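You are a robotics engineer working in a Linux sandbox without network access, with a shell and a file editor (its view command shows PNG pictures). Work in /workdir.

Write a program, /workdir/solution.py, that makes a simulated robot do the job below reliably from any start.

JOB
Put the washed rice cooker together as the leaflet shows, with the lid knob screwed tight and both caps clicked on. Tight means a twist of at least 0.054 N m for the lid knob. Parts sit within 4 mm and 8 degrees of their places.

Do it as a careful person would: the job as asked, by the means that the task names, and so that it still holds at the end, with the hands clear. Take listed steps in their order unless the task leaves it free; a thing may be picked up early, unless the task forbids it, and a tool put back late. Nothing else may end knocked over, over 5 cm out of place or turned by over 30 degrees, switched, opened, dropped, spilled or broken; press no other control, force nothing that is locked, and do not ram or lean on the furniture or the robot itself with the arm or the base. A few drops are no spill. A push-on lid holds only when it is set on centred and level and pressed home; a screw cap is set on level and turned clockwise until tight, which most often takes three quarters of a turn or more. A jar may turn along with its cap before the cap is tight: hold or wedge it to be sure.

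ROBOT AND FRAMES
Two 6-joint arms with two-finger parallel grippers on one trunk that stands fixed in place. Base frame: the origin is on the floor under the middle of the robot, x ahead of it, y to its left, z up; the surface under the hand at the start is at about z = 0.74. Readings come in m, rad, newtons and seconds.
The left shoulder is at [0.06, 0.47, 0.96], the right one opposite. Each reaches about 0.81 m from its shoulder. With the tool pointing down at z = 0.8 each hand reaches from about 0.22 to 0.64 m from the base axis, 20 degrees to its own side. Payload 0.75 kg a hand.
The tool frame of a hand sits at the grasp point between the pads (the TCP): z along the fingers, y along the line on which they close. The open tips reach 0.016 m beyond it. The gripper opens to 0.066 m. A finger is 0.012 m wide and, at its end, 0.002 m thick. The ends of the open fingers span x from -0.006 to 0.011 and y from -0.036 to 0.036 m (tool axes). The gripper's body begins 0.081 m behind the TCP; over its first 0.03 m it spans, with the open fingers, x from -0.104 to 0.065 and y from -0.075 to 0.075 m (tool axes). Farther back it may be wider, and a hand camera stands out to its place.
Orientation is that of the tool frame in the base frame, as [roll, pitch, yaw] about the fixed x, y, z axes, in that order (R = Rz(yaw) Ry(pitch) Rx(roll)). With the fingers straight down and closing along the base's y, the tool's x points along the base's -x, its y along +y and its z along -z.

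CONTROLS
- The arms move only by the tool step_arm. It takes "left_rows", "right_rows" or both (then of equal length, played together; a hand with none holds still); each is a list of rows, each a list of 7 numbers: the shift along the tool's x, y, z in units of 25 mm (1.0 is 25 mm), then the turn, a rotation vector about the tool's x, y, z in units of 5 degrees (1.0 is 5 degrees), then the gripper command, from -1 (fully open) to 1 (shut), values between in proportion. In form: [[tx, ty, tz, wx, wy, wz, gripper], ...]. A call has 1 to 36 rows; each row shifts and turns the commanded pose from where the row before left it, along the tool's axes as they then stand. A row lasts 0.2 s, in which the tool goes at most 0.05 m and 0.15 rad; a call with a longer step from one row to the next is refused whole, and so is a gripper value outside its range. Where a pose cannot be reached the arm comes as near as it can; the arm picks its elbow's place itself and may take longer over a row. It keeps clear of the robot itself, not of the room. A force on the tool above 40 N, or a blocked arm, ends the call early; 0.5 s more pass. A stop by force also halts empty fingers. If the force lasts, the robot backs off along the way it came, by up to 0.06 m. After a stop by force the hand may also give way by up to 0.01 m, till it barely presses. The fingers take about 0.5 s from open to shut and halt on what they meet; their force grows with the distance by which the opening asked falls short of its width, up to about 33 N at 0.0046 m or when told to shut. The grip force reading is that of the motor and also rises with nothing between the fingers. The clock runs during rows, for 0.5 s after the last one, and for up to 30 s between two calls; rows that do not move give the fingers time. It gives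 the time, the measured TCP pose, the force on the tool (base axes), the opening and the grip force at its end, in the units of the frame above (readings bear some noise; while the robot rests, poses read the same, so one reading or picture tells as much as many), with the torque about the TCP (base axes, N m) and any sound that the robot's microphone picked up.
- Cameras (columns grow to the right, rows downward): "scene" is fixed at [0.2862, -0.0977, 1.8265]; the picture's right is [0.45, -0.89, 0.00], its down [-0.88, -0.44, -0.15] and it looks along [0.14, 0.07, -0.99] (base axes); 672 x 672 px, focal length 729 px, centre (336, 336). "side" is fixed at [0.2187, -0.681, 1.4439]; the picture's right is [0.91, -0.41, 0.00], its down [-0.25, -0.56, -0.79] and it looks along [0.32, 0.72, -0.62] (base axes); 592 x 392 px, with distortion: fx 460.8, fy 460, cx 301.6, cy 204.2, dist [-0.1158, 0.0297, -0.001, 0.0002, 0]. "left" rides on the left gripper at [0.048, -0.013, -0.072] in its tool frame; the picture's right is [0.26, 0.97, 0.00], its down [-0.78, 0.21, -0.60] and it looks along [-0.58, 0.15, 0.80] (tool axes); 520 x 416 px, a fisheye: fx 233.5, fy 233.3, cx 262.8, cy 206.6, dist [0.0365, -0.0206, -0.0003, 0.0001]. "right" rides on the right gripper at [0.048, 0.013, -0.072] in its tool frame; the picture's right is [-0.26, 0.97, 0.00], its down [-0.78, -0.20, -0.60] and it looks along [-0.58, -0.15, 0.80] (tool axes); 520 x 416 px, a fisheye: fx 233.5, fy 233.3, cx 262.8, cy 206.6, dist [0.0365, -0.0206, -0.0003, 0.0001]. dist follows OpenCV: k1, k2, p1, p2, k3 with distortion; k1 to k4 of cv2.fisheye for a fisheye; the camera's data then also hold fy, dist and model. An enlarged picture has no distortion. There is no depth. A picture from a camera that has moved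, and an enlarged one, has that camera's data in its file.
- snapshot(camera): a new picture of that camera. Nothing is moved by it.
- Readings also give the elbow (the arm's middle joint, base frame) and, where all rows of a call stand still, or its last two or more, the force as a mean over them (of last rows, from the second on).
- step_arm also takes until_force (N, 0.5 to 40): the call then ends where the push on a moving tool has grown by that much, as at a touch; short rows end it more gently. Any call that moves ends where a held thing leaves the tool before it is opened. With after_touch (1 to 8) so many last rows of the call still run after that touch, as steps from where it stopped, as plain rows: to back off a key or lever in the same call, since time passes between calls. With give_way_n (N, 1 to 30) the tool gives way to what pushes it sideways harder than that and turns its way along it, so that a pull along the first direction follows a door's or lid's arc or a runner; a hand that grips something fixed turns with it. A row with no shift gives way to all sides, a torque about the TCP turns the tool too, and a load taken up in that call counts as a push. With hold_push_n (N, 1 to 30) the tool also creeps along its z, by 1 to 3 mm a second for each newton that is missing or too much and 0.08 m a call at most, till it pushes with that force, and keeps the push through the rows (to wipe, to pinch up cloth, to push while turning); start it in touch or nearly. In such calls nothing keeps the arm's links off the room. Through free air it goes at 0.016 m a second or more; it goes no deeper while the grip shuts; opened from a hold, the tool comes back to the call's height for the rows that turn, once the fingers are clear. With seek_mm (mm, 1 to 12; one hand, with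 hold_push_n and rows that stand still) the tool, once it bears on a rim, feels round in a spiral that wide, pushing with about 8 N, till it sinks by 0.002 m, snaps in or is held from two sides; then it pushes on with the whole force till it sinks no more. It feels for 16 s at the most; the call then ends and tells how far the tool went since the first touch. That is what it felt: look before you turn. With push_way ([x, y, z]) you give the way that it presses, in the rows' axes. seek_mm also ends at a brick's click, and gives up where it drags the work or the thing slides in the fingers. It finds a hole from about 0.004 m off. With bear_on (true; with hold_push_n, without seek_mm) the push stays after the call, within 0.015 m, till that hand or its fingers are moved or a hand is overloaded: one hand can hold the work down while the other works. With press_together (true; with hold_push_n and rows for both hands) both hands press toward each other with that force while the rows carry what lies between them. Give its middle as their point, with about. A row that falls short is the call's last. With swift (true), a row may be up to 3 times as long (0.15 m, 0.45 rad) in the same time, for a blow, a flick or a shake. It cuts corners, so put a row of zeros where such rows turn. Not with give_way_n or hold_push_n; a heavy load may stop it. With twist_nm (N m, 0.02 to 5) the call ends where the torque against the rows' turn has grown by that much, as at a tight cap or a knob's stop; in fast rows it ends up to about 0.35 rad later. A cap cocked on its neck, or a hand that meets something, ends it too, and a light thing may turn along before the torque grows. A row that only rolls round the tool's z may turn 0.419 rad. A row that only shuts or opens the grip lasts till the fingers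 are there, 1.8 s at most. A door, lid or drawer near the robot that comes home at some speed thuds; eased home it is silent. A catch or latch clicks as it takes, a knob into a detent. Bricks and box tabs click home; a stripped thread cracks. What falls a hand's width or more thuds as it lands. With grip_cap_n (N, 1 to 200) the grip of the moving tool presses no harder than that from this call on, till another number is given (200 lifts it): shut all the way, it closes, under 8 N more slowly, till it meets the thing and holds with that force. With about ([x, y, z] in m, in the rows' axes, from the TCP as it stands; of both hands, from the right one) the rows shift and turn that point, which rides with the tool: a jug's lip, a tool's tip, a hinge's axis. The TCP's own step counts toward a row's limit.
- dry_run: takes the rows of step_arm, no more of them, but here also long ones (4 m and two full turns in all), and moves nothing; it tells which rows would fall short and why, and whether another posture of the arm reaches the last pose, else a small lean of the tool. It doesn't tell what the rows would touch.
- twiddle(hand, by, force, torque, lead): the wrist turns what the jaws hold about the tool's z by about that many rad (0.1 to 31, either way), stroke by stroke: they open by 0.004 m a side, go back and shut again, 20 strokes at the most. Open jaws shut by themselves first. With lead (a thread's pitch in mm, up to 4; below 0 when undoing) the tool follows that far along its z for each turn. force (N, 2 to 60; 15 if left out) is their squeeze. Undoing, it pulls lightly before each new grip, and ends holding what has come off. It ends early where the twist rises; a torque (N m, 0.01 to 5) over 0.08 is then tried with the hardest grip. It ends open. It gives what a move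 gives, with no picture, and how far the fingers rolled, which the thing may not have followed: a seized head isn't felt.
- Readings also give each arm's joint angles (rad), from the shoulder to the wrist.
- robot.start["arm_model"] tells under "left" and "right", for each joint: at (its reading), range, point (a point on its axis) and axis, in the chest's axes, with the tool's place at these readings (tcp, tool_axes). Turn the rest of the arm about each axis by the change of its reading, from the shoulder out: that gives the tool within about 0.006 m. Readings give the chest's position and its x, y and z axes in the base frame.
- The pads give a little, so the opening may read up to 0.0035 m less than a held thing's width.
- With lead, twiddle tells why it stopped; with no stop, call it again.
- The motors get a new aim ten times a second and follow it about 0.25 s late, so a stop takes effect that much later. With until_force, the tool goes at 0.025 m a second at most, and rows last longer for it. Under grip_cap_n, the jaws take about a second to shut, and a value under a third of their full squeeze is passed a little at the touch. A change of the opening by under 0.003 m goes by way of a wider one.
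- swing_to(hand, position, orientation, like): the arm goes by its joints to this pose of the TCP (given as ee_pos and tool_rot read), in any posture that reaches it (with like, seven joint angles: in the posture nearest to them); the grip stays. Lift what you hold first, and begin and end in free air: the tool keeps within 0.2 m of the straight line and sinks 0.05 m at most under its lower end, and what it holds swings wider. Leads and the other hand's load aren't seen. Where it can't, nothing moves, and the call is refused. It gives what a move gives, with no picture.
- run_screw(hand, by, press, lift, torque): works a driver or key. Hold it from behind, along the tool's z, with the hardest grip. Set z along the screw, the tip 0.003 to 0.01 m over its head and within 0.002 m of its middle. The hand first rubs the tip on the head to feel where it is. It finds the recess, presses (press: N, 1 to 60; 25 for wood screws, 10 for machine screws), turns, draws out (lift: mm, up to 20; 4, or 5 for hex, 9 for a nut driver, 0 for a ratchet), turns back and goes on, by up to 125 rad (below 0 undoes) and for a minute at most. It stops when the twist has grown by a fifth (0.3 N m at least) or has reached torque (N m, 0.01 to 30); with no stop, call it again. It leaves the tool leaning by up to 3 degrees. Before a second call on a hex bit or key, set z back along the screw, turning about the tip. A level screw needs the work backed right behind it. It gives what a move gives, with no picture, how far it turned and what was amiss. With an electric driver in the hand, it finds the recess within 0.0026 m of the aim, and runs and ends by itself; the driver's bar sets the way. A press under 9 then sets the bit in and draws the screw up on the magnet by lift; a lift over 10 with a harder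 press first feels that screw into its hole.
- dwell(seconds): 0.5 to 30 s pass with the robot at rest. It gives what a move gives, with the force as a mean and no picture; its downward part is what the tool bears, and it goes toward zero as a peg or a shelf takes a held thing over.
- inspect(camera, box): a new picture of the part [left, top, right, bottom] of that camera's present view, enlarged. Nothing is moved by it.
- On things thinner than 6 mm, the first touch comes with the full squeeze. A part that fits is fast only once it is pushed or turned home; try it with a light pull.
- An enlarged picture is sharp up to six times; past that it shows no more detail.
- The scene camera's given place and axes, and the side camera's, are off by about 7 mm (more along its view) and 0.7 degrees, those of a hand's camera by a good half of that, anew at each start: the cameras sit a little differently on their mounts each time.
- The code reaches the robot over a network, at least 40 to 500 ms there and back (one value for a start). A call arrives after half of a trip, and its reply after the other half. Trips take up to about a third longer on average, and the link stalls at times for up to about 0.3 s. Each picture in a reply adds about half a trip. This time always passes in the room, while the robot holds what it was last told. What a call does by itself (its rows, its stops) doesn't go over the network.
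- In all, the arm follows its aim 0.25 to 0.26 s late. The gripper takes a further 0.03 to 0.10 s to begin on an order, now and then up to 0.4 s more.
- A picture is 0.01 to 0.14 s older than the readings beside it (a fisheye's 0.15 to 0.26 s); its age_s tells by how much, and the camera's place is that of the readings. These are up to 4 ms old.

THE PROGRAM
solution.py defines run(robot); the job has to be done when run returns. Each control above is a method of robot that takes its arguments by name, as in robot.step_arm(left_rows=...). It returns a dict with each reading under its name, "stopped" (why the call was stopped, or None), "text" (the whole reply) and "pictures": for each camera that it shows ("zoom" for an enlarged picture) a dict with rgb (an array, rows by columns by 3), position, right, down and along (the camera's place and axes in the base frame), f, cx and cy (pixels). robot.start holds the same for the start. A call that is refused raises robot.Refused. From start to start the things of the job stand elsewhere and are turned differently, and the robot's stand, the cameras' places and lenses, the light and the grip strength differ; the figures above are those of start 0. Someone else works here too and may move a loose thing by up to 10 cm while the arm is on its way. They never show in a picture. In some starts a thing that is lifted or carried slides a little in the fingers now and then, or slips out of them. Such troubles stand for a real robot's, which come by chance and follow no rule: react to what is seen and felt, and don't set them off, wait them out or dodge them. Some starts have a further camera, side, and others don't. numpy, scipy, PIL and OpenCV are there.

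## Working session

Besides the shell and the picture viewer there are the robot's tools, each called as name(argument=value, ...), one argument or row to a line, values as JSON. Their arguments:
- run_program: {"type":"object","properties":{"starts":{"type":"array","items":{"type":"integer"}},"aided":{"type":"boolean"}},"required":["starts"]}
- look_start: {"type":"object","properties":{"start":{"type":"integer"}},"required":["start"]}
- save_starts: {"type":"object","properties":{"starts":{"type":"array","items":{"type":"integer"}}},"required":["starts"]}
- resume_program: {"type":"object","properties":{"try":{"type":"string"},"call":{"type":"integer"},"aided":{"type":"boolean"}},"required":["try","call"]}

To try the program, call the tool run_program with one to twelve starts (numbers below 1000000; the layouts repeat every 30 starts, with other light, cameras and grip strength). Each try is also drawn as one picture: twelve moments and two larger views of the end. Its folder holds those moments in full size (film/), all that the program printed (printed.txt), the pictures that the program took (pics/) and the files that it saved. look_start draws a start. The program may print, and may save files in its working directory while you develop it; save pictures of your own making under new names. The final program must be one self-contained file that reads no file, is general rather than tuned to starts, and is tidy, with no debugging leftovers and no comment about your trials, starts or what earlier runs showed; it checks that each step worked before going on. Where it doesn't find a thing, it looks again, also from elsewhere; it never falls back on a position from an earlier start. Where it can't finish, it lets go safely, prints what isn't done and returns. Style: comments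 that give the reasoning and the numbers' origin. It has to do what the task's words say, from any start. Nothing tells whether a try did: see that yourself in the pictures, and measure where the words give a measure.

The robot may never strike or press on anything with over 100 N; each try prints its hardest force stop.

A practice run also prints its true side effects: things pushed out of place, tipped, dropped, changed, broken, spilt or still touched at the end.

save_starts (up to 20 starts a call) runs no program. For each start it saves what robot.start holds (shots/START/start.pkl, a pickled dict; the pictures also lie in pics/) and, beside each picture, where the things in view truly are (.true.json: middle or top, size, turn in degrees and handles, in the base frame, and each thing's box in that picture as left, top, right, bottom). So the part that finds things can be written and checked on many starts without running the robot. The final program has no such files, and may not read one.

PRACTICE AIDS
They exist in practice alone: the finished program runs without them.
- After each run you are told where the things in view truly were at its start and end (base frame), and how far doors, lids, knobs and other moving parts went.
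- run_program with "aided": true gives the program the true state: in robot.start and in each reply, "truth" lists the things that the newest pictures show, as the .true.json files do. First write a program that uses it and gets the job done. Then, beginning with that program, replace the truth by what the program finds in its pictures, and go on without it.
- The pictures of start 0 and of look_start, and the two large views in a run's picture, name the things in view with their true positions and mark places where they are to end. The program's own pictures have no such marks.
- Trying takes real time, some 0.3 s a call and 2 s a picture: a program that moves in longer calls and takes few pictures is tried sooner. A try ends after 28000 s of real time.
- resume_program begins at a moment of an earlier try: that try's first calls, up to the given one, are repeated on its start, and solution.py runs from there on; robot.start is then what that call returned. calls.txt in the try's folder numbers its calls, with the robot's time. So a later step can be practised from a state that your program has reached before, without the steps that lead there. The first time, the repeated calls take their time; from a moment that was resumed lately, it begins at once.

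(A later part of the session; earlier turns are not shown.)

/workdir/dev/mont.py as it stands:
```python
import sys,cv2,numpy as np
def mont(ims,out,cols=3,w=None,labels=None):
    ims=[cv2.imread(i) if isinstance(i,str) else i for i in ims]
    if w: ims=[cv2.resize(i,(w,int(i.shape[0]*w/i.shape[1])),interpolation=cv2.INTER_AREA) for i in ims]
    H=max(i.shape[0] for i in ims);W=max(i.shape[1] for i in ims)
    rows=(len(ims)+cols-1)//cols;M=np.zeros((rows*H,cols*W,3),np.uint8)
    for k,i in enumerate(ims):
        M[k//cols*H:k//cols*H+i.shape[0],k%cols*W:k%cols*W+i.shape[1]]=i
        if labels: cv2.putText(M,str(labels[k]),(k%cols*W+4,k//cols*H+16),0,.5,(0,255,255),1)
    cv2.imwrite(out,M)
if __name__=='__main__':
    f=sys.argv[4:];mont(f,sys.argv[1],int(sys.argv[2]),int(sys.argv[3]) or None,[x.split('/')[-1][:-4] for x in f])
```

```bash
cd /workdir && grep -v -E "   sink|peck|^\[[0-9]+ [0-9]+s\] (push|turn) " runs/037_start66/notes.txt | cut -c1-210 | sed -n 1,260p
```

```text
[4 9s] find cooker 0.5 [517.  105.9 751.2   0.6  -3.4  -0.8]
[9 14s] left fingers 0.809960826818182 [-1.8  3.1  3.1 -0.7 -4.4 -4.4] 84
[11 17s] left look [ 0.6  0.1  1.7  0.   0.8 -0. ] (np.float64(0.47), array([  0.8,   1.6,  -0.2,  31.1, -25.1, -67.3]))
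[14 23s] left look [ 0.1  0.7  1.1  0.8  1.5 -2.1] (np.float64(0.46), array([  6.1,  -5.8,   8.6, -35.4, -27.1,   6.2]))
[17 28s] left look [ 1.2  0.7  1.  -0.7  1.5 -1.9] (np.float64(0.44), array([ 0.1,  1.6, -0.2,  8.4,  2.3,  3.1]))
[21 35s] left look [0.5 0.6 0.7 0.2 1.7 2. ] (np.float64(0.45), array([ 1.6, -0.2,  0.5, -2.8, -3.2,  0.1]))
[24 39s] left look [ 1.1  0.4  1.4 -0.6  1.3  2.1] (np.float64(0.46), array([-0.3,  0.4,  0. ,  2.4,  1.2,  2.1]))
[24 39s] [-0.4  2.9 -5.8 -0.1 -0.3 75.2 -2.8  0.7  0.4 -0.5  2.1 -0.3  0.7  1.1 -0.1  0.9 -0.2  0.3  0.3  2.1 -2.9]
[24 39s] [[ 0.1  0.1  0.1  0.5 -0.   0.3]
 [-0.2 -0.2 -0.5 -1.8 -0.2 -0. ]
 [-0.1 -0.1 -0.   0.4 -0.1  0.4]
 [ 0.   0.3  0.  -2.1 -1.4 -0.4]
 [ 0.  -0.3  0.1  1.4  0.8  1.3]]
[30 48s] right fingers 0.7220497521311766 [-2.3  0.6 -2.5  5.4 -1.9 -1.3] 22
[32 50s] right look [ 0.9  0.6  0.9  0.   1.1 -0. ] (np.float64(0.48), array([ -8.4,  -9.1,  -2.7,  -2.6,  43.8, -23.7]))
[35 56s] right look [ 0.9  0.4  1.5 -0.1  0.6  2.8] (np.float64(0.48), array([ 0.3, -0.5, -1.9, -2.1, -1.2,  1. ]))
[39 64s] right look [ 0.9  0.4  1.4  0.   0.6 -2.7] (np.float64(0.47), array([-1.1,  0.3, -0.8,  0.8,  2. ,  3.7]))
[42 69s] right look [ 0.6  0.5  1.4  0.9  0.8 -1. ] (np.float64(0.45), array([-1.3,  0.5, -0.8,  2.5,  3.2,  4.7]))
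[45 73s] right look [ 1.2  0.5  1.4 -0.9  0.7  0.9] (np.float64(0.45), array([ 0.2,  0.7,  1.4,  1.9, -0.9, -2.3]))
[45 73s] [  1.6  -0.5   7.6 -10.1 -36.8 -27.4   4.9  -0.3  -2.1  -3.6   3.    0.5  -4.4  -4.1  -0.5   0.8   0.    0.6   2.1   1.   -1.4]
[45 73s] [[-0.1  0.3  0.2 -1.5  0.6  0.5]
 [-0.1  0.1 -0.2 -0.6 -0.7 -0.1]
 [ 0.2 -0.3 -0.3  1.5 -0.2  0.9]
 [ 0.2 -0.1 -0.4  1.4  0.4  0.3]
 [-0.1 -0.   0.3  0.3  0.4 -0.8]]
[48 77s] search inner pot [ 28.  230.   46.8] 0.41
[50 79s] search paddle [-164.  -260.    88.2] 0.4
[53 81s] search lid [ -14.  -234.    22.8] 0.48
[55 83s] search steam basket [-192.   218.    21.6] 0.53
[57 86s] search paddle holder [-216.  -212.    25.2] 0.58
[59 88s] search drip cup [126.  362.   22.8] 0.08
[60 90s] search drip cup [-158.    44.    22.8] 0.5
[62 92s] search lid knob [-156.   -98.    13.2] 0.56
[62 92s] hole lid knob [-0.  0. -1.] sight 0.98 dark -0.01
[64 95s] search switch cap [-140.  -216.     8.8] 0.78
[64 95s] hole switch cap [-0.  0. -1.] sight 0.96 dark 0.00
[66 98s] hole switch cap [ 1.  -0.3 -0. ] sight 0.52 dark 0.01
[68 103s] hole switch cap [-1.   0.3  0. ] sight 0.53 dark 0.04
[71 107s] search vent cap [-172.   110.     8.4] 0.57
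[71 107s] hole vent cap [ 0.  0. -1.] sight 1.00 dark -0.00
[72 108s] cooker 0.57 [ 0.  -0.  -0.  -0.  -0.   0.1]
[73 109s] check switch cap 0.79 [ 0.   0.   0.   0.9  1.2 -0.9]
[73 109s] ===== switch cap Lw26:29@-17>30@0
[75 114s] look switch cap 0.82 102 [ 0.1 -0.   0.6  0.8 -2.1  1.6]
[79 117s] pick miss [-0.1  0.4 -0.5  3.3  0.7  2.5]
[80 118s] shut pad [-142.7 -216.2   10.6] w 25.3 gf 33 F [ 1.4 -4.7  1.9] M [17. 11. 16.]
[81 121s] lifted pad [-143.1 -217.2   44.5] w 25.3 gf 33 F [-0.4  1.8 -3.7] M [-18.  -8.  -7.]
[88 130s] held 0.81 0.85 72 [  0.8   0.1   4.3  -6.  152.5  -1.2]
[88 130s] base cooker 0.47 399 [ 0.8  0.1  0.  -0.4 -3.1  1.1]
[88 130s] room [0.6 0.6 0.6] free 5.8 elbow 1.70
[102 148s] held 0.83 0.83 74 [ 0.2 -0.1 -0.3  1.3  6.  -0.4]
[103 150s] open pad [-101.9    3.3   62.2] w 42.3 gf 0 F [-2.1  3.6 -0.6] M [-13.  -9.  -7.]
[105 152s] look switch cap 0.7 128 [ -1.3  -1.2  -0.    8.6  37.9 -50.7]
[105 153s] press Lw0:15@0>15@0
[111 160s]  pad [-94.9   0.2  66.8] w 4.6 gf 0 F [-0.3  0.8  4.2] M [-8. -1.  2.]
[112 162s]  pad [-94.9   0.3  66. ] w 4.6 gf 0 F [-3.6  2.2  8.2] M [18. 14.  7.]
[113 163s]  pad [-94.9  -0.3  64.4] w 4.6 gf 0 F [-5.   2.3 10.3] M [24. 17.  5.]
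[114 165s]    >> None heard: snap
[114 165s]  pad [-95.2  -0.6  62.8] w 4.8 gf 1 F [-6.2  2.1 13. ] M [26. 21.  0.]
[115 169s] FIT switch cap True {'switch cap'}
[115 169s]    truth switch cap switch ca [417. 107. 801.] y86.0 t0; rice cook [500. 115. 802.] y-92.0 t0;
[115 169s] SAVED s1.pkl after call 115
[117 172s] cooker 0.58 [ -1.6  -0.1  -0.   -0.   -0.  -31.2]
[118 173s] check drip cup 0.58 [ 0.   0.   0.  -0.1 -0.1 -0.4]
[118 173s] ===== drip cup Lw40:0@-67>0@0
[120 175s] look drip cup 0.57 346 [ 0.  -0.7 -0.8 -0.1 -0.3  2.1]
[124 179s] pick miss [ 0.2 -0.5 -2.   1.1 -0.3  1.8]
[125 180s] shut pad [-163.9   42.8   30.1] w 38.9 gf 33 F [ 0.6 -0.2  4.5] M [14.  9.  0.]
[126 182s] lifted pad [-163.6   42.4   59.6] w 38.9 gf 33 F [-0.   0.6 -4.4] M [-16. -12.   3.]
[131 189s] held 0.48 0.48 319 [ 0.1 -0.   0.2  3.1 12.  -4.2]
[131 189s] base cooker 0.48 510 [ 0.4 -0.1 -0.7  0.5  0.3  0.7]
[131 189s] room [0.4 0.5 0.5] free 9.5 elbow 1.12
[142 204s] open pad [  1.4 101.4  78.4] w 55.9 gf 0 F [ 4.2 -2.1  2. ] M [ 8. 17.  2.]
[144 205s] look drip cup 0.47 307 [-0.1  0.3 -0.4 -2.6  2.1 -7.3]
[144 205s] FIT drip cup True {'switch cap'}
[144 205s]    truth drip cup drip cup [518. 204. 819.] y88.0 t0; rice cook [500. 115. 802.] y-92.0 t0;
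[144 205s] SAVED s2.pkl after call 144
[146 208s] cooker 0.56 [ -1.6  -0.   -0.   -0.   -0.  -31.6]
[147 209s] check inner pot 0.42 [-0.  -0.   0.  -0.1  0.6 -0. ]
[147 209s] ===== inner pot Lw7:11@75>12@13
[149 212s] look inner pot 0.43 203 [ 0.3  0.1 -0.5  0.2 -1.6  0. ]
[154 215s] pick miss [-0.3 -0.6 -0.9  1.1  0.1 -3.4]
[155 216s] shut pad [  5.  166.1  70.1] w 5.7 gf 33 F [ 3.4 -2.3  3.8] M [13. 15.  9.]
[156 219s] lifted pad [  2.5 165.6  96.2] w 5.5 gf 33 F [-0.8  0.1 -6.2] M [-20. -18.  -4.]
[162 227s] held 0.51 0.51 160 [ -1.8  -6.3   3.4  67.2 -12.3   8.2]
[162 227s] base cooker 0.45 568 [-0.  -0.3 -0.   0.4 -1.2  1.2]
[162 227s] room [0.5 0.5 0.5] free 4.3 elbow 0.98
[175 240s] open pad [-60.2 -13.  114.3] w 19.6 gf 0 F [ 3.6 -4.5  1.5] M [17. 18.  4.]
[177 243s] look inner pot 0.49 175 [-0.2 -0.4 -0.4 -2.3  0.6  0. ]
[177 243s] FIT inner pot True {'switch cap'}
[177 243s]    truth inner pot inner pot [514. 104. 834.] y-152.0 t0; rice cook [500. 115. 802.] y-92.0 t0;
[177 243s] SAVED s3.pkl after call 177
[179 245s] cooker 0.57 [ -1.6  -0.1  -0.    0.   -0.  -31.5]
[180 246s] check steam basket 0.54 [ 0.   0.  -0.   0.3 -0.  -0. ]
[180 246s] ===== steam basket Lw16:15@30>15@-31
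[183 249s] look steam basket 0.48 434 [-0.3 -0.1 -0.   0.  -1.1 -0. ]
[188 252s] pick miss [ 0.1  0.3 -1.5  6.2  5.   5.7]
[189 253s] shut pad [-192.   217.2   29.3] w 14.7 gf 33 F [ 1.9 -1.6  2.5] M [21.  6.  7.]
[190 255s] lifted pad [-193.7  218.    57. ] w 14.7 gf 33 F [-0.8  0.  -5.9] M [-16. -15.  -8.]
[196 263s] held 0.42 0.42 152 [-0.   0.2  0.7 -5.4 -4.1  1.4]
[196 263s] base inner pot 0.0 0 [0. 0. 0. 0. 0. 0.]
[196 263s] room [0.5 0.5 0.5] free 30.0 elbow 1.01
[207 272s] open pad [ -1.   -1.3 129.6] w 31.7 gf 0 F [ 0.7 -0.4  1. ] M [-11.  -6.   0.]
[210 275s] look steam basket 0.48 429 [-0.1 -0.1 -0.5 -4.2  1.7 -0. ]
[210 275s] FIT steam basket True {'switch cap'}
[210 275s]    truth steam basket steam bas [515. 102. 867.] y-137.0 t0; rice cook [500. 115. 802.] y-92.0 t0;
[210 275s] SAVED s4.pkl after call 210
[212 277s] cooker 0.57 [ -1.6  -0.1  -0.    0.   -0.  -31.4]
[213 278s] check lid 0.53 [ 0.  -0.  -0.  -0.8 -0.2  1.6]
[213 279s] ===== lid Rw5:52@91>52@46 Lw5:15@-13>15@-73
[216 282s] look lid 0.44 547 [-0.1  0.6 -0.1  1.7 -1.4  5.5]
[223 287s] pick miss [0.8 0.2 0.1 4.8 3.3 1. ]
[224 288s] shut pad [ -10.7 -238.4   35.3] w 4.8 gf 34 F [3.1 0.6 1.8] M [-10.   6.  16.]
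[225 291s] lifted pad [ -11.  -240.2   61. ] w 4.8 gf 33 F [ 8.3  3.7 -6.2] M [ -4.  -7. -14.]
[230 299s] held 0.39 0.39 187 [ 0.2  0.2  0.1 -6.3  1.5 -0.7]
[230 299s] base steam basket 0.57 53 [ 0.5  0.8 -0.6 -0.2 -3.9  0. ]
[230 299s] room [0.3 0.3 0.3] free 13.1 elbow 0.81
[244 316s] open pad [ -1.3  -2.8 155.2] w 20.7 gf 0 F [ 0.   0.6 -0.3] M [  9. -12.  -2.]
[247 319s] look lid 0.32 543 [ 0.5  0.6 -1.2  3.9  0.8  7.2]
[247 319s] ===== lid Lw5:14@-12>15@-73
[250 324s] look lid 0.43 336 [-0.1 -0.9  0.8 -5.3 -1.9  5.9]
[256 328s] pick miss [-0.6 -0.2 -1.9 -1.5 -1.  -1.5]
[257 331s] shut pad [ -0.9  -3.7 157.4] w 4.8 gf 33 F [ 0.8 -0.9  3.6] M [24. 19.  1.]
[258 335s] lifted pad [ -1.8  -3.5 181.5] w 4.8 gf 33 F [-0.   0.5 -5.9] M [ -6. -20.  -2.]
[265 343s] held 0.48 0.48 171 [ 0.6  0.1  0.2  3.4 -3.2 -1.6]
[265 343s] base steam basket 0.0 0 [0. 0. 0. 0. 0. 0.]
[265 343s] room [0.4 0.4 0.4] free 15.8 elbow 0.88
[275 358s] open pad [ -1.2  -3.4 156.9] w 20.7 gf 0 F [ 5.4 -3.9  2.8] M [10. 14. -3.]
[277 360s] look lid 0.49 342 [-0.2 -0.  -0.4 -1.5  0.8 -6.8]
[277 360s] FIT lid True {'switch cap'}
[277 360s]    truth lid cooker li [514. 102. 889.] y-90.0 t0; rice cook [500. 115. 802.] y-92.0 t0;
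[277 360s] SAVED s5.pkl after call 277
[279 363s] cooker 0.57 [ -1.6  -0.1  -0.    0.   -0.  -31.4]
[280 364s] check lid knob 0.55 [ 0.   0.  -0.   0.3  0.  -0. ]
[280 364s] ===== lid knob Lw32:14@-59>15@-43
[282 368s] look lid knob 0.44 111 [-0.3 -0.7  0.6  1.3  3.8  0. ]
[288 374s] pick miss [ 0.1 -0.8  0.1  8.9 -1.1  0.7]
[289 376s] shut pad [-155.9  -96.7   14. ] w 30.8 gf 33 F [ 1.7 -2.9  3.6] M [25. 19. -2.]
[290 378s] lifted pad [-155.   -95.    41.7] w 30.8 gf 32 F [-0.4  1.2 -3.9] M [-21.  -9.  -1.]
[296 386s] held 0.47 0.54 97 [ -0.   -0.2   0.8  30.8  12.1 -18.2]
[296 386s] base lid 0.49 316 [ 0.2 -0.  -0.7 -0.9  2.4  2.5]
[296 386s] room [0.5 0.5 0.5] free 10.5 elbow 0.96
[307 401s] held 0.49 0.55 96 [  0.1  -0.4  -0.4  24.5   6.5 -11.3]
[308 403s] open pad [ -1.4  -2.1 163.4] w 47.8 gf 0 F [ 1.1 -0.8  3. ] M [2. 9. 3.]
[310 404s] look lid knob 0.47 111 [ 0.2  0.1 -0.2 31.5 46.1  0. ]
[312 407s] lid 0.55 0.47
[312 407s] strokes left 3 -109.99999999999999 lean 19.99999999999997
[344 479s] lid 0.59 0.46
[344 479s] TURNED [-330.1   -0.6  329.4    1. ] centre [0.1 0.4]
[344 479s]    truth  lid knob [514. 104. 910.] y141.0 t0; cooker li [514. 104. 889.] y-91.0 t0; steam bas [514. 103. 867.] y-137.0 t0; inner pot [514. 103. 834.] y-152.0 t0; rice cook [500. 115. 802.] y-92.0 t0
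[344 479s] strokes left 3 -109.99999999999999 lean 19.99999999999997
[378 568s] lid 0.6 0.47
[378 568s] TURNED [-329.9   -2.   657.3   -1. ] centre [-0.8  1.1]
[378 568s]    truth  lid knob [513. 105. 909.] y169.0 t0; cooker li [513. 105. 889.] y-93.0 t0; steam bas [514. 103. 867.] y-138.0 t0; inner pot [515. 103. 834.] y-153.0 t0; rice cook [500. 115. 802.] y-92.0 t0
[378 568s] strokes left 3 -109.99999999999999 lean 19.99999999999997
[411 663s] lid 0.61 0.47
[411 663s] TURNED [-329.7    0.   987.    -1. ] centre [ 0.1 -1.1]
[411 663s]    truth  lid knob [514. 103. 908.] y-162.0 t0; cooker li [514. 103. 889.] y-93.0 t0; steam bas [515. 102. 867.] y-137.0 t0; inner pot [515. 103. 834.] y-153.0 t0; rice cook [500. 115. 802.] y-92.0 t
[411 663s] strokes left 1 -97.96550231674512 lean 19.99999999999997
[425 695s] lid 0.59 0.46
[425 695s] TURNED [ -98.    -7.  1078.1   -8. ] centre [0.1 1.6]
[425 695s]    truth  lid knob [514. 105. 908.] y101.0 t0; cooker li [514. 105. 889.] y-100.0 t0; steam bas [515. 104. 867.] y-140.0 t0; inner pot [516. 103. 834.] y-153.0 t0; rice cook [500. 115. 802.] y-92.0 t
[425 695s] strokes left 1 15.97740670070936 lean 19.99999999999997
[439 722s] lid 0.6 0.46
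[439 722s] TURNED [  15.5   15.6 1078.1    7.6] centre [-2.2 -0.5]
[439 722s]    truth  lid knob [512. 103. 908.] y117.0 t0; cooker li [512. 103. 889.] y-84.0 t0; steam bas [514. 104. 867.] y-140.0 t0; inner pot [516. 103. 834.] y-153.0 t0; rice cook [500. 115. 802.] y-92.0 t0
[439 722s] strokes left 1 -7.588654768941619 lean 19.99999999999997
[453 747s] lid 0.62 0.47
[453 747s] TURNED [  -7.1   -7.3 1077.9    0.3] centre [-1.   0.4]
[453 747s]    truth  lid knob [513. 104. 908.] y109.0 t0; cooker li [513. 104. 889.] y-92.0 t0; steam bas [514. 104. 867.] y-140.0 t0; inner pot [516. 103. 834.] y-154.0 t0; rice cook [500. 115. 802.] y-92.0 t0
[453 747s] FIT lid knob True {'lid knob', 'switch cap'}
[453 747s]    truth lid knob lid knob [513. 104. 908.] y109.0 t0; rice cook [500. 115. 802.] y-92.0 t0;
[453 747s] SAVED s6.pkl after call 453
[454 748s] cooker 0.56 [ -1.4  -0.2  -0.    0.   -0.  -32.2]
[455 749s] check vent cap 0.56 [ 0.1 -0.1 -0.   0.4 -1.7 -0. ]
[455 749s] ===== vent cap Lw19:22@15>22@-1
[457 751s] look vent cap 0.55 84 [ 0.4 -0.5 -0.8  1.5  0.2  0. ]
[461 753s] pick miss [ 0.8 -0.4 -0.4 -2.4 -6.5 -0. ]
[462 754s] shut pad [-172.8  108.5   11. ] w 17.7 gf 33 F [-1.7  1.8  2. ] M [ 2. -1.  3.]
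[463 755s] lifted pad [-171.5  106.9   42.6] w 17.7 gf 33 F [ 0.2 -0.2 -4.6] M [-16.  -2. -12.]
[469 763s] held 0.64 0.64 58 [-0.1  0.1  0.4 11.3 62.7 -8.3]
[469 763s] base lid 0.37 292 [-0.5 -0.3 -0.5  0.9 -5.4  2.9]
[469 763s] room [0.4 0.4 0.4] free 3.3 elbow 0.81
[478 777s] held 0.79 0.79 24 [ -0.7   0.2   1.    0.5 -20.   -2.5]
[479 782s] open pad [ 32.2  -0.7 154.7] w 34.7 gf 0 F [-3.3  3.7 -0.2] M [ -9. -15.  -9.]
[481 784s] look vent cap 0.61 70 [ -1.3  -1.2  -1.9   0.5 -15.9   0. ]
[481 784s] press Lw0:15@-31>15@-31
[489 792s]  pad [ 34.9  -0.6 165. ] w 3.5 gf 0 F [-3.4  2.9  3.7] M [ 3. 12. -3.]
[490 797s]  pad [ 35.6  -1.2 165. ] w 3.5 gf 0 F [-10.    8.4   5.3] M [-13.  -1.  -5.]
[491 800s]  pad [ 35.6  -1.3 164.9] w 3.5 gf 0 F [-5.2  4.3  8.3] M [1. 1. 2.]
[492 802s]    >> None heard: snap
[492 802s]  pad [ 35.5  -1.  163.9] w 3.5 gf 0 F [-9.7  7.7  9.8] M [-4. -7.  2.]
[493 806s] FIT vent cap True {'lid knob', 'vent cap', 'switch cap'}
[493 806s]    truth vent cap vent cap [550. 103. 900.] y126.0 t0; rice cook [500. 115. 802.] y-92.0 t0;
[493 806s] SAVED s7.pkl after call 493
[495 808s] cooker 0.53 [ -1.4  -0.2  -0.    0.   -0.  -32.5]
[496 809s] check paddle holder 0.58 [ 0.2 -0.1 -0.  -1.  -0.2 -0.4]
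[496 809s] ===== paddle holder Rw56:37@-64>37@88
[498 812s] look paddle holder 0.71 365 [ 0.2 -1.5 -0.5 -4.3  0.9  3. ]
[502 815s] pick miss [-0.4 -0.2 -0.6 -7.3  2.2 -0.3]
[503 816s] shut pad [-218.5 -208.9   32.1] w 55.0 gf 33 F [-1.4 -3.6  0.9] M [-5. -1. -1.]
[504 817s] lifted pad [-220.1 -210.9   59.2] w 55.0 gf 33 F [-0.2 -0.1 -4. ] M [15. -5.  9.]
[509 827s] held 0.43 0.56 186 [  3.4  -0.3  -5.3  14.8 310.    1.9]
[509 827s] base cooker 0.35 384 [ 0.7  0.3 -0.5  3.7 -0.  -4.3]
[509 827s] room [0.2 0.3 0.3] free 20.0 elbow 0.81
[622 1095s] held 0.56 0.61 139 [  2.4   0.4  -1.3 -12.5 207.4  -0.4]
[622 1095s] base cooker 0.36 567 [ 1.3  3.2 -0.3  3.5 -2.2  2.1]
[622 1095s] room [0.2 0.3 0.3] free 19.9 elbow 1.11
[669 1186s] open pad [ -9.9 -98.9 103.6] w 66.0 gf 0 F [-4.6 -3.4  1.8] M [-13.  -7. -10.]
[671 1189s] look paddle holder 0.09 359 [ 3.5  1.3 -0.4 33.3  6.9 81.1]
[671 1189s] TROUBLE the paddle holder is not where it should be
[675 1193s] cooker 0.52 [ -0.2   3.9  -0.   -0.   -0.  -16. ]
[677 1196s] search paddle holder [   0.  -114.    25.2] 0.6
[677 1197s] ===== paddle holder Rw56:52@73>37@149 Rw56:37@-30>37@89
[679 1201s] look paddle holder 0.49 409 [ 0.9  0.9 -0.5  9.9  0.4 -3.6]
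[687 1207s] pick miss [-0.3  0.2 -1.1  4.5  6.6  8.6]
[688 1208s] shut pad [  -1.4 -124.     8.8] w 55.2 gf 33 F [-0.  -0.5  3.9] M [ 19. -20.   0.]
[689 1212s] lifted pad [  -1.1 -127.8   46.5] w 55.2 gf 33 F [ 6.9  3.6 -5.7] M [ -9.  -9. -11.]
[694 1222s] held 0.61 0.61 450 [ 0.1  0.2  0.1 -9.3 20.9  2. ]
[694 1222s] room [0. 0. 0.] free 8.9 elbow 0.65
[702 1229s] open pad [-138.9 -107.4   32. ] w 66.0 gf 0 F [-2.6 -2.4  0.2] M [  4. -10.  -3.]
[704 1231s] look paddle holder 0.57 448 [ 0.3 -0.2 -0.5 -3.5  2.  -1.9]
[704 1231s] ===== paddle holder Rw56:37@-30>37@89
[706 1235s] look paddle holder 0.57 461 [ 0.1 -0.6 -0.3  0.6 -1.9 -0.1]
[711 1238s] pick miss [-0.1 -0.8 -1.  -7.7  0.8 -3.2]
[712 1240s] shut pad [-139.  -108.1   31.4] w 55.2 gf 33 F [0.  1.6 2.6] M [13.  1. 10.]
[713 1242s] lifted pad [-139.6 -108.8   60. ] w 55.2 gf 33 F [-0.6 -0.8 -4.4] M [13. -4.  9.]
[721 1255s] held 0.58 0.58 449 [ 0.3  0.3  0.2 -5.8  1.8 -0.6]
[721 1255s] base cooker 0.54 423 [-0.   0.4 -0.2  1.3  3.2  5.2]
[721 1255s] room [0.2 0.2 0.2] free 18.1 elbow 0.81
[734 1271s] open pad [ -1.6 -96.8  82. ] w 66.0 gf 0 F [-0.3 -0.2  0.5] M [-9. 12.  9.]
[736 1273s] look paddle holder 0.52 457 [ 0.7 -0.7 -1.   5.   2.1  5.8]
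[736 1273s] FIT paddle holder True {'lid knob', 'vent cap', 'switch cap'}
[736 1273s]    truth paddle holder paddle ho [515.  11. 821.] y-91.0 t0; rice cook [501. 119. 802.] y-91.0 t0;
[736 1273s] SAVED s8.pkl after call 736
[738 1275s] cooker 0.52 [ -0.3   4.   -0.   -0.   -0.  -16.6]
[739 1276s] check paddle 0.36 [ 0.9  1.7  0.   3.6 -0.5  0.5]
[739 1276s] ===== paddle Rw9:52@0>52@0
[741 1279s] look paddle 0.3 183 [  0.7  -2.9  -1.6 -10.7  -6.9  13.5]
[746 1282s] pick miss [  0.   -0.3  -0.5  -3.5 -13.3  -7.2]
[747 1283s] shut pad [-158.9 -274.8  125.9] w 7.8 gf 33 F [0.1 1.8 1.5] M [ 0.  9. -7.]
[748 1286s] lifted pad [-159.2 -277.1  176.7] w 7.8 gf 33 F [-0.  -0.3 -4.6] M [ 8.  2. 14.]
[755 1293s] held 0.43 0.43 67 [ 2.3 -1.1  1.9  1.5 17.8 10.8]
[755 1293s] base paddle holder 0.0 0 [0. 0. 0. 0. 0. 0.]
[755 1293s] TROUBLE the paddle holder is not where it should be
[764 1310s] cooker 0.52 [ -0.2   4.   -0.   -0.   -0.  -16.6]
[766 1312s] search paddle [-168. -124.   87.] 0.16
[767 1314s] search paddle [-166. -218.   87.] 0.12
[768 1316s] search paddle [ -1.  -96.5 126.5] 0.16
[769 1318s] search paddle [-159.9 -274.5   74.5] 0.12
[770 1319s] search paddle [-34. -90.  87.] 0.17
[771 1321s] search paddle [-180. -172.   87.] 0.29
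[772 1323s] search paddle [  22. -104.   87.] 0.12
[772 1324s] TROUBLE no way to take the paddle to its place
[773 1325s] cooker 0.52 [ -0.3   4.   -0.   -0.   -0.1 -16.6]
[775 1328s] search paddle [-168. -126.   87.] 0.1
[776 1330s] search paddle [-168. -214.   87.] 0.12
[777 1332s] search paddle [ -1.  -96.5 126.5] 0.17
[778 1333s] search paddle [-159.9 -274.5   74.5] 0.13
[779 1335s] search paddle [-34. -90.  87.] 0.15
```

```bash
cd /workdir && cat dev/pick.py dev/show.py dev/b2.py dev/calls.py; for s in 62 60 64; do echo "=== $s"; grep -E "FIT|TROUBLE|=====|TURNED|snap|>>" runs/037_start$s/notes.txt | cut -c1-150 | uniq | head -70; done
```

```text
exec(open('/workdir/dev/b2.py').read())
# pick.py RUN n,n,n width cols [gain]
V=views(sys.argv[1]);L=[(int(n),V[int(n)]) for n in sys.argv[2].split(',')]
mont([draw(v,gain=float(sys.argv[5]) if len(sys.argv)>5 else 1.2) for n,v in L],'/workdir/v/a.png',int(sys.argv[4]),int(sys.argv[3]),[f"{n} {v.e['cam']} {v.e['tag']}" for n,v in L])
exec(open('/workdir/dev/b2.py').read())
# show.py RUN tags width cols [all] [gain]
V=views(sys.argv[1],sys.argv[2]);mode=sys.argv[5] if len(sys.argv)>5 else 'zoom'
L=[(n,v) for n,v in V.items() if mode=='all' or (mode=='zoom')!=v.fisheye]
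mont([draw(v,gain=float(sys.argv[6]) if len(sys.argv)>6 else 1.2) for n,v in L],'/workdir/v/a.png',int(sys.argv[4]),int(sys.argv[3]),[f"{n} {v.e['cam']} {v.e['tag']}" for n,v in L])
import glob,pickle,sys,json,time
sys.path.insert(0,'/workdir/dev')
for f in sorted(glob.glob('/workdir/src/*.py')): exec(compile(open(f).read(),f,'exec'))
from mont import mont
note=print
np.set_printoptions(precision=1,suppress=True,linewidth=170)
def rundir(run): return (glob.glob(f'/workdir/runs/{run}') or sorted(glob.glob(f'/workdir/runs/{run}*')))[-1] if run else sorted(glob.glob('/workdir/runs/*'))[-1]
def load(run=''): return pickle.load(open(rundir(run)+'/log2.pkl','rb'))
def toview(e):
    v=View.__new__(View);v.__dict__.update(e['lens']);v.pose=v.pose.copy();v.rgb=e['rgb'];v.screens=[];v.blurred={}
    v.tone=np.log(cv2.GaussianBlur(v.rgb.astype(np.float32),(0,0),.8)+14)
    if 'tool' in e: v.screens=[(finger_screen(e['width']),e['tool'])]
    v.e=e;return v
def views(run='',tag=None): return {e['n']:toview(e) for e in load(run) if e['kind']=='view' and (tag is None or e['tag'] in tag.split(','))}
def draw(v,items=(),up=1,gain=1.0):
    im=cv2.resize(np.clip(v.rgb[:,:,::-1]*float(gain),0,255).astype(np.uint8),None,fx=up,fy=up,interpolation=cv2.INTER_CUBIC)
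    for k,(s,T) in enumerate(items):
        for p in v.edges(s,T)[2]:
            cv2.circle(im,tuple(int(x) for x in ((p+.5)*up-.5)*16),16,[(0,255,255),(255,0,255),(0,255,0)][k%3],-1,cv2.LINE_AA,4)
    for k,P in enumerate(getattr(v,'e',{}).get('marks',[]) if not items else []):
        for p in P: cv2.circle(im,tuple(int(x) for x in ((p+.5)*up-.5)*16),16,[(0,255,255),(255,0,255),(0,255,0)][k%3],-1,cv2.LINE_AA,4)
    return im
def plane(v,T,o,a,b,ra,rb,k=4,gain=2.,grid=10):
    A,B=np.meshgrid(np.arange(ra[0]*k,ra[1]*k)/k,np.arange(rb[1]*k,rb[0]*k,-1)/k)
    P=carry(T,(np.array(o)+A[...,None]*a+B[...,None]*b)*MM)
    im=np.clip(sample(v.rgb,v.pixels(P))[:,:,::-1]*float(gain),0,255).astype(np.uint8).copy()
    for x in range(ra[0],ra[1],grid): im[::6,(x-ra[0])*k]=(0,255,255);cv2.putText(im,str(x),((x-ra[0])*k,10),0,.33,(0,0,255))
    for x in range(rb[1],rb[0],-grid): im[(rb[1]-x)*k,::6]=(0,255,255);cv2.putText(im,str(x),(0,(rb[1]-x)*k+4),0,.33,(0,0,255))
    return im
class Fake:
    def __init__(s,start): s.start=start
def cell(run='',name='cal.pkl',start=None):
    d=rundir(run);c=Cell(Fake(pickle.load(open((start or d)+'/start.pkl','rb'))))
    for o,x in zip([c]+c.arms,pickle.load(open(d+'/'+name,'rb'))): o.__dict__.update(x)
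    return c
exec(open('/workdir/dev/b2.py').read())
# calls.py RUN a b [thing,thing]
np.set_printoptions(precision=2)
for e in load(sys.argv[1]):
    if e['kind']=='step_arm' and int(sys.argv[2])<=e['n']<=int(sys.argv[3]):
        r=e['reply'];T={t['name']:t for t in r.get('truth') or []}
        h='left' if 'left_rows' in e['args'] else 'right'
        print(e['n'],e['tag'],h[0],len(e['args'][h+'_rows']),(np.array(r[h+'_ee_pos'])*1e3).round(1),'q',(np.array(r[h+'_joint angles'])[[0,1,3,4,5,6]]*1e3).astype(int),'F',r[h+'_contact_force'],*[f"{k[:6]} {(np.array(T[k]['centre'])*1e3).astype(int)} y{T[k]['yaw']:.0f} t{T[k]['tilt']}" for k in (sys.argv[4].split(',') if len(sys.argv)>4 else []) if k in T],'snap'*('snap' in r['text']))
=== 62
[72 126s] ===== switch cap Lw26:14@24>15@0
[110 179s]    >> None heard: snap
[111 182s] FIT switch cap True {'switch cap'}
[114 187s] ===== drip cup Lw40:15@-123>15@-89
[148 228s] FIT drip cup True {'switch cap'}
[151 232s] ===== inner pot Lw7:11@14>12@-44
[191 278s] FIT inner pot True {'switch cap'}
[194 283s] ===== steam basket Lw16:30@-89>30@-44
[225 321s] FIT steam basket True {'switch cap'}
[228 325s] ===== lid Rw5:52@85>52@33
[264 384s] FIT lid True {'switch cap'}
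[267 389s] ===== lid knob Lw32:38@-71>37@-40
[341 566s] TURNED [-329.5   -6.1  323.4    0.1] centre [-0.5 -0.5]
[383 708s] TURNED [-331.3   -9.   645.7   -8.9] centre [-0.3 -0.7]
[426 833s] TURNED [-330.4   -8.1  968.1  -17. ] centre [ 0.5 -0.4]
[452 896s] TURNED [-117.2  -16.8 1068.4  -33.8] centre [ 0.8 -0.3]
[466 924s] TURNED [  40.9   41.6 1069.1    7.8] centre [2.3 1.9]
[481 958s] TURNED [  -7.5   -7.6 1068.9    0.1] centre [ 0.7 -3.4]
[496 988s] TURNED [   7.7    6.9 1068.1    7. ] centre [3.  0.5]
[510 1017s] TURNED [  -6.7   -6.3 1068.5    0.7] centre [ 0.5 -3.9]
[524 1043s] TURNED [   7.5    6.9 1067.8    7.6] centre [ 4.3 -1.5]
[538 1093s] TURNED [  -6.8   -1.1 1073.5    6.5] centre [ 6.1 -4.4]
[545 1107s] TROUBLE the fingers do not hold it
[569 1177s] TURNED [ -14.5   -5.1 1082.9    3.1] centre [ 4.9 -5.2]
[583 1220s] TURNED [   4.9    4.9 1083.     8.1] centre [ 5.5 -4.1]
[592 1259s]    >> stopped in row 3 (left hand): the held thing left the tool; the commanded pose is now the measured one stopped in row 3 (left hand):
[592 1259s] TROUBLE stopped in row 3 (left hand): the held thing left the tool; the commanded pose is now the measured one
[600 1274s] FIT lid knob True {'lid knob', 'switch cap'}
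[617 1319s] TURNED [ -96.7  -94.2 1085.5  -86.8] centre [-1.3 -3.8]
[617 1319s] ===== vent cap Rw19:45@-45>45@48
[666 1396s]    >> None heard: snap
[683 1450s] TURNED [  94.4   86.8 1077.9   -0.4] centre [2.7 1.4]
[700 1487s] TURNED [   7.8    8.  1078.     7.6] centre [1.2 0.1]
[714 1515s] TURNED [  -6.7   -1.8 1083.     5.8] centre [ 0.2 -3.6]
[728 1552s] TURNED [ -14.2  -11.1 1086.    -5.4] centre [ 1.  -3.9]
[742 1596s] TURNED [  13.9   13.2 1085.3    7.8] centre [ 4.8 -0.1]
[756 1631s] TURNED [  -6.9   -2.8 1089.4    5. ] centre [ 5. -3.]
[766 1667s]    >> stopped in row 21 (left hand): the held thing left the tool; the commanded pose is now the measured one stopped in row 21 (left hand
[766 1667s] TROUBLE stopped in row 21 (left hand): the held thing left the tool; the commanded pose is now the measured one
[788 1733s] TURNED [ -14.4  -14.6 1089.2   -7.6] centre [ 5.6 -3.6]
[803 1774s] TURNED [  14.9   15.3 1089.7    7.7] centre [ 4.5 -4.7]
[816 1829s] TURNED [  -7.9   -3.  1094.6    4.6] centre [ 4.2 -3.9]
[825 1867s]    >> stopped in row 22 (left hand): the held thing left the tool; the commanded pose is now the measured one stopped in row 22 (left hand
[825 1867s] TROUBLE stopped in row 22 (left hand): the held thing left the tool; the commanded pose is now the measured one
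[847 1929s] TURNED [ -14.2  -14.9 1093.9   -9.6] centre [ 4.5 -4.8]
[854 1940s] TROUBLE the fingers do not hold it
[876 1998s] TURNED [  18.4   17.1 1092.6    7. ] centre [ 5.9 -2.5]
[890 2048s] TURNED [  -5.5   -1.1 1097.1    5.9] centre [ 3.7 -0. ]
[903 2075s] TURNED [ -14.6  -16.9 1094.7  -11. ] centre [ 2.6 -3.7]
[916 2103s] TURNED [  19.7   20.  1095.1    9. ] centre [ 4.7 -2.1]
[923 2114s] TROUBLE the fingers do not hold it
[945 2193s] TURNED [  -8.4   -8.8 1094.6    0.5] centre [ 6.7 -3.3]
[959 2232s] TURNED [   7.1    7.5 1095.     8. ] centre [ 5.8 -3.5]
[973 2279s] TURNED [  -8.2   -1.  1102.2    7. ] centre [ 5.2 -1.8]
[988 2314s] TURNED [ -14.   -14.7 1101.5   -7.7] centre [ 5.1 -5.2]
[996 2325s] TROUBLE the fingers do not hold it
[1019 2370s] TURNED [  12.1   12.  1101.4    7.1] centre [ 5.5 -3. ]
[1034 2420s] TURNED [  -5.9   -0.6 1106.7    6.4] centre [ 3.7 -0.4]
[1048 2453s] TURNED [ -13.8  -14.7 1105.7   -8.3] centre [ 1.4 -3.8]
[1063 2485s] TURNED [  16.1   15.9 1105.6    7.6] centre [ 4.1 -0.2]
[1076 2512s] TURNED [  -8.2   -8.8 1105.    -1.2] centre [ 3.5 -2.5]
[1083 2523s] TROUBLE the fingers do not hold it
[1091 2544s] FIT vent cap True {'vent cap', 'lid knob', 'switch cap'}
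[1093 2546s] ===== paddle holder Rw56:37@87>37@89
[1126 2606s] FIT paddle holder True {'vent cap', 'lid knob', 'switch cap'}
[1129 2610s] ===== paddle Rw9:44@0>45@0
[1145 2630s] TROUBLE the paddle holder is not where it should be
[1162 2669s] TROUBLE no way to take the paddle to its place
[1171 2685s] TROUBLE no way to take the paddle to its place
[1180 2701s] TROUBLE no way to take the paddle to its place
=== 60
[80 142s] ===== switch cap Lw26:0@178>0@0 Lw26:37@0>52@0
[101 169s] ===== switch cap Lw26:38@0>52@0
[146 231s]    >> None heard: snap
[147 234s] FIT switch cap True {'switch cap'}
[150 238s] ===== drip cup Lw40:0@71>0@0
[182 273s] FIT drip cup True {'switch cap'}
[185 277s] ===== inner pot Lw7:11@-119>12@-75
[212 318s] FIT inner pot True {'switch cap'}
[215 321s] ===== steam basket Lw16:22@-89>22@-45
[242 360s] FIT steam basket True {'switch cap'}
[245 365s] ===== lid Rw5:34@-15>45@77 Lw5:30@-87>30@2
[273 406s] ===== lid Lw5:29@-87>30@2
[306 454s] FIT lid True {'switch cap'}
[309 458s] ===== lid knob Lw32:14@6>75@-102
[379 607s] TURNED [-331.1   -3.4  327.7   -1.6] centre [-0.8  1. ]
[419 718s] TURNED [-331.1   -6.2  652.7   -7.7] centre [-1.6 -0.1]
[453 811s] TURNED [-330.9   -8.   975.5  -15.8] centre [ 0.1 -1.1]
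[467 846s] TURNED [-109.6   -8.7 1076.5  -24.4] centre [-1.2  1. ]
[482 876s] TURNED [  32.7   32.6 1076.4    8.2] centre [-1.5  1.5]
[497 908s] TURNED [  -7.5   -7.5 1076.4    0.6] centre [-0.9  1.2]
[497 908s] FIT lid knob True {'switch cap', 'lid knob'}
[499 911s] ===== vent cap Rw19:22@120>22@59 Lw19:30@-105>30@0
[523 942s] ===== vent cap Lw19:30@-104>30@0
[577 1059s]    >> None heard: snap
[578 1070s] FIT vent cap True {'switch cap', 'lid knob', 'vent cap'}
[581 1074s] ===== paddle holder Rw56:22@-168>22@89
[613 1126s] FIT paddle holder True {'switch cap', 'lid knob', 'vent cap'}
[616 1131s] ===== paddle Rw9:37@178>37@0
[646 1177s] ===== paddle Rw9:37@-2>37@0
[674 1221s] FIT paddle True {'switch cap', 'lid knob', 'vent cap'}
[687 1234s] ===== paddle Rw9:37@-4>37@0
[689 1237s] TROUBLE the paddle is not where it should be
[697 1249s] ===== paddle Rw9:37@0>37@0
[764 1355s]    >> None heard: thud
[767 1358s] TROUBLE the paddle is not where it should be
[773 1365s] TROUBLE no way to take the paddle to its place
[776 1369s] TROUBLE no way to take the paddle to its place
[779 1374s] TROUBLE no way to take the paddle to its place
[783 1381s] TROUBLE no way to take the paddle to its place
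[787 1388s] TROUBLE no way to take the paddle to its place
[790 1392s] TROUBLE no way to take the paddle to its place
[793 1397s] TROUBLE no way to take the paddle to its place
[796 1402s] TROUBLE no way to take the paddle to its place
[799 1407s] TROUBLE no way to take the paddle to its place
[802 1411s] TROUBLE no way to take the paddle to its place
=== 64
[70 113s] ===== switch cap Rw26:15@70>15@0
[112 179s]    >> None heard: snap
[113 183s] FIT switch cap True {'switch cap'}
[116 188s] ===== drip cup Lw40:15@-83>15@-89
[146 225s] FIT drip cup True {'switch cap'}
[149 229s] ===== inner pot Lw7:12@59>12@-44
[185 275s] FIT inner pot True {'switch cap'}
[188 279s] ===== steam basket Lw16:30@30>30@-44
[218 318s] FIT steam basket True {'switch cap'}
[221 322s] ===== lid Rw5:29@44>30@48
[258 374s] FIT lid True {'switch cap'}
[261 378s] ===== lid knob Rw32:29@-29>30@48
[395 662s] TROUBLE the lid is not where it should be
[415 691s] ===== lid knob Rw32:29@-29>30@48
[430 714s] TROUBLE the lid is not where it should be
[442 734s] ===== lid knob Rw32:37@-60>37@78
[456 758s] TROUBLE the lid is not where it should be
[468 784s] ===== lid knob Rw32:37@179>37@78
[482 804s] TROUBLE the lid is not where it should be
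[494 824s] ===== lid knob Rw32:44@-60>45@63
[509 849s] TROUBLE the lid is not where it should be
[521 873s] ===== lid knob Rw32:44@-60>45@63
[537 897s] TROUBLE the lid is not where it should be
[550 918s] ===== lid knob Rw32:29@-105>30@63
[566 939s] TROUBLE the lid is not where it should be
[581 963s] ===== lid knob Rw32:29@-105>30@63
[596 987s] TROUBLE the lid is not where it should be
[609 1010s] ===== lid knob Rw32:29@-29>30@48
[625 1028s] TROUBLE the lid is not where it should be
[638 1047s] ===== lid knob Rw32:29@-29>30@48
[656 1072s] TROUBLE the lid is not where it should be
[668 1090s] ===== lid knob Rw32:44@-60>45@3
[735 1222s] ===== lid knob Lw32:50@0>52@3
[752 1248s] TROUBLE the lid is not where it should be
[765 1269s] FIT lid knob False {'switch cap'}
[767 1271s] ===== vent cap Lw19:37@-89>37@-71
[786 1293s] TROUBLE the lid is not where it should be
[803 1316s] ===== vent cap Lw19:37@-89>37@-71
[821 1338s] TROUBLE the lid is not where it should be
[836 1358s] ===== vent cap Lw19:45@-89>45@-86
[871 1420s] TROUBLE the vent is not to be seen
[885 1456s]    >> None heard: snap
[886 1463s] FIT vent cap True {'switch cap', 'vent cap'}
[889 1467s] ===== paddle holder Rw56:14@73>15@90
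[916 1539s] FIT paddle holder True {'switch cap', 'vent cap'}
[919 1543s] ===== paddle Rw9:22@1>22@0
[957 1590s] FIT paddle True {'switch cap', 'vent cap'}
[998 1680s] TURNED [-330.3   -4.4  325.9    0.4] centre [-0.5 -0.7]
[1030 1780s] TURNED [-332.2   -1.5  656.6   -1. ] centre [-0.7 -0.9]
[1065 1891s] TURNED [-330.4   -4.4  982.7   -5.4] centre [-0.4 -0.6]
[1083 1932s] TURNED [-101.8   -8.1 1076.4  -13.5] centre [-1.3  2.6]
[1097 1963s] TURNED [  21.4   20.8 1075.9    7.3] centre [-2.9  3. ]
[1111 1997s] TURNED [  -6.6   -5.7 1076.8    1.6] centre [-0.1  1.3]
```

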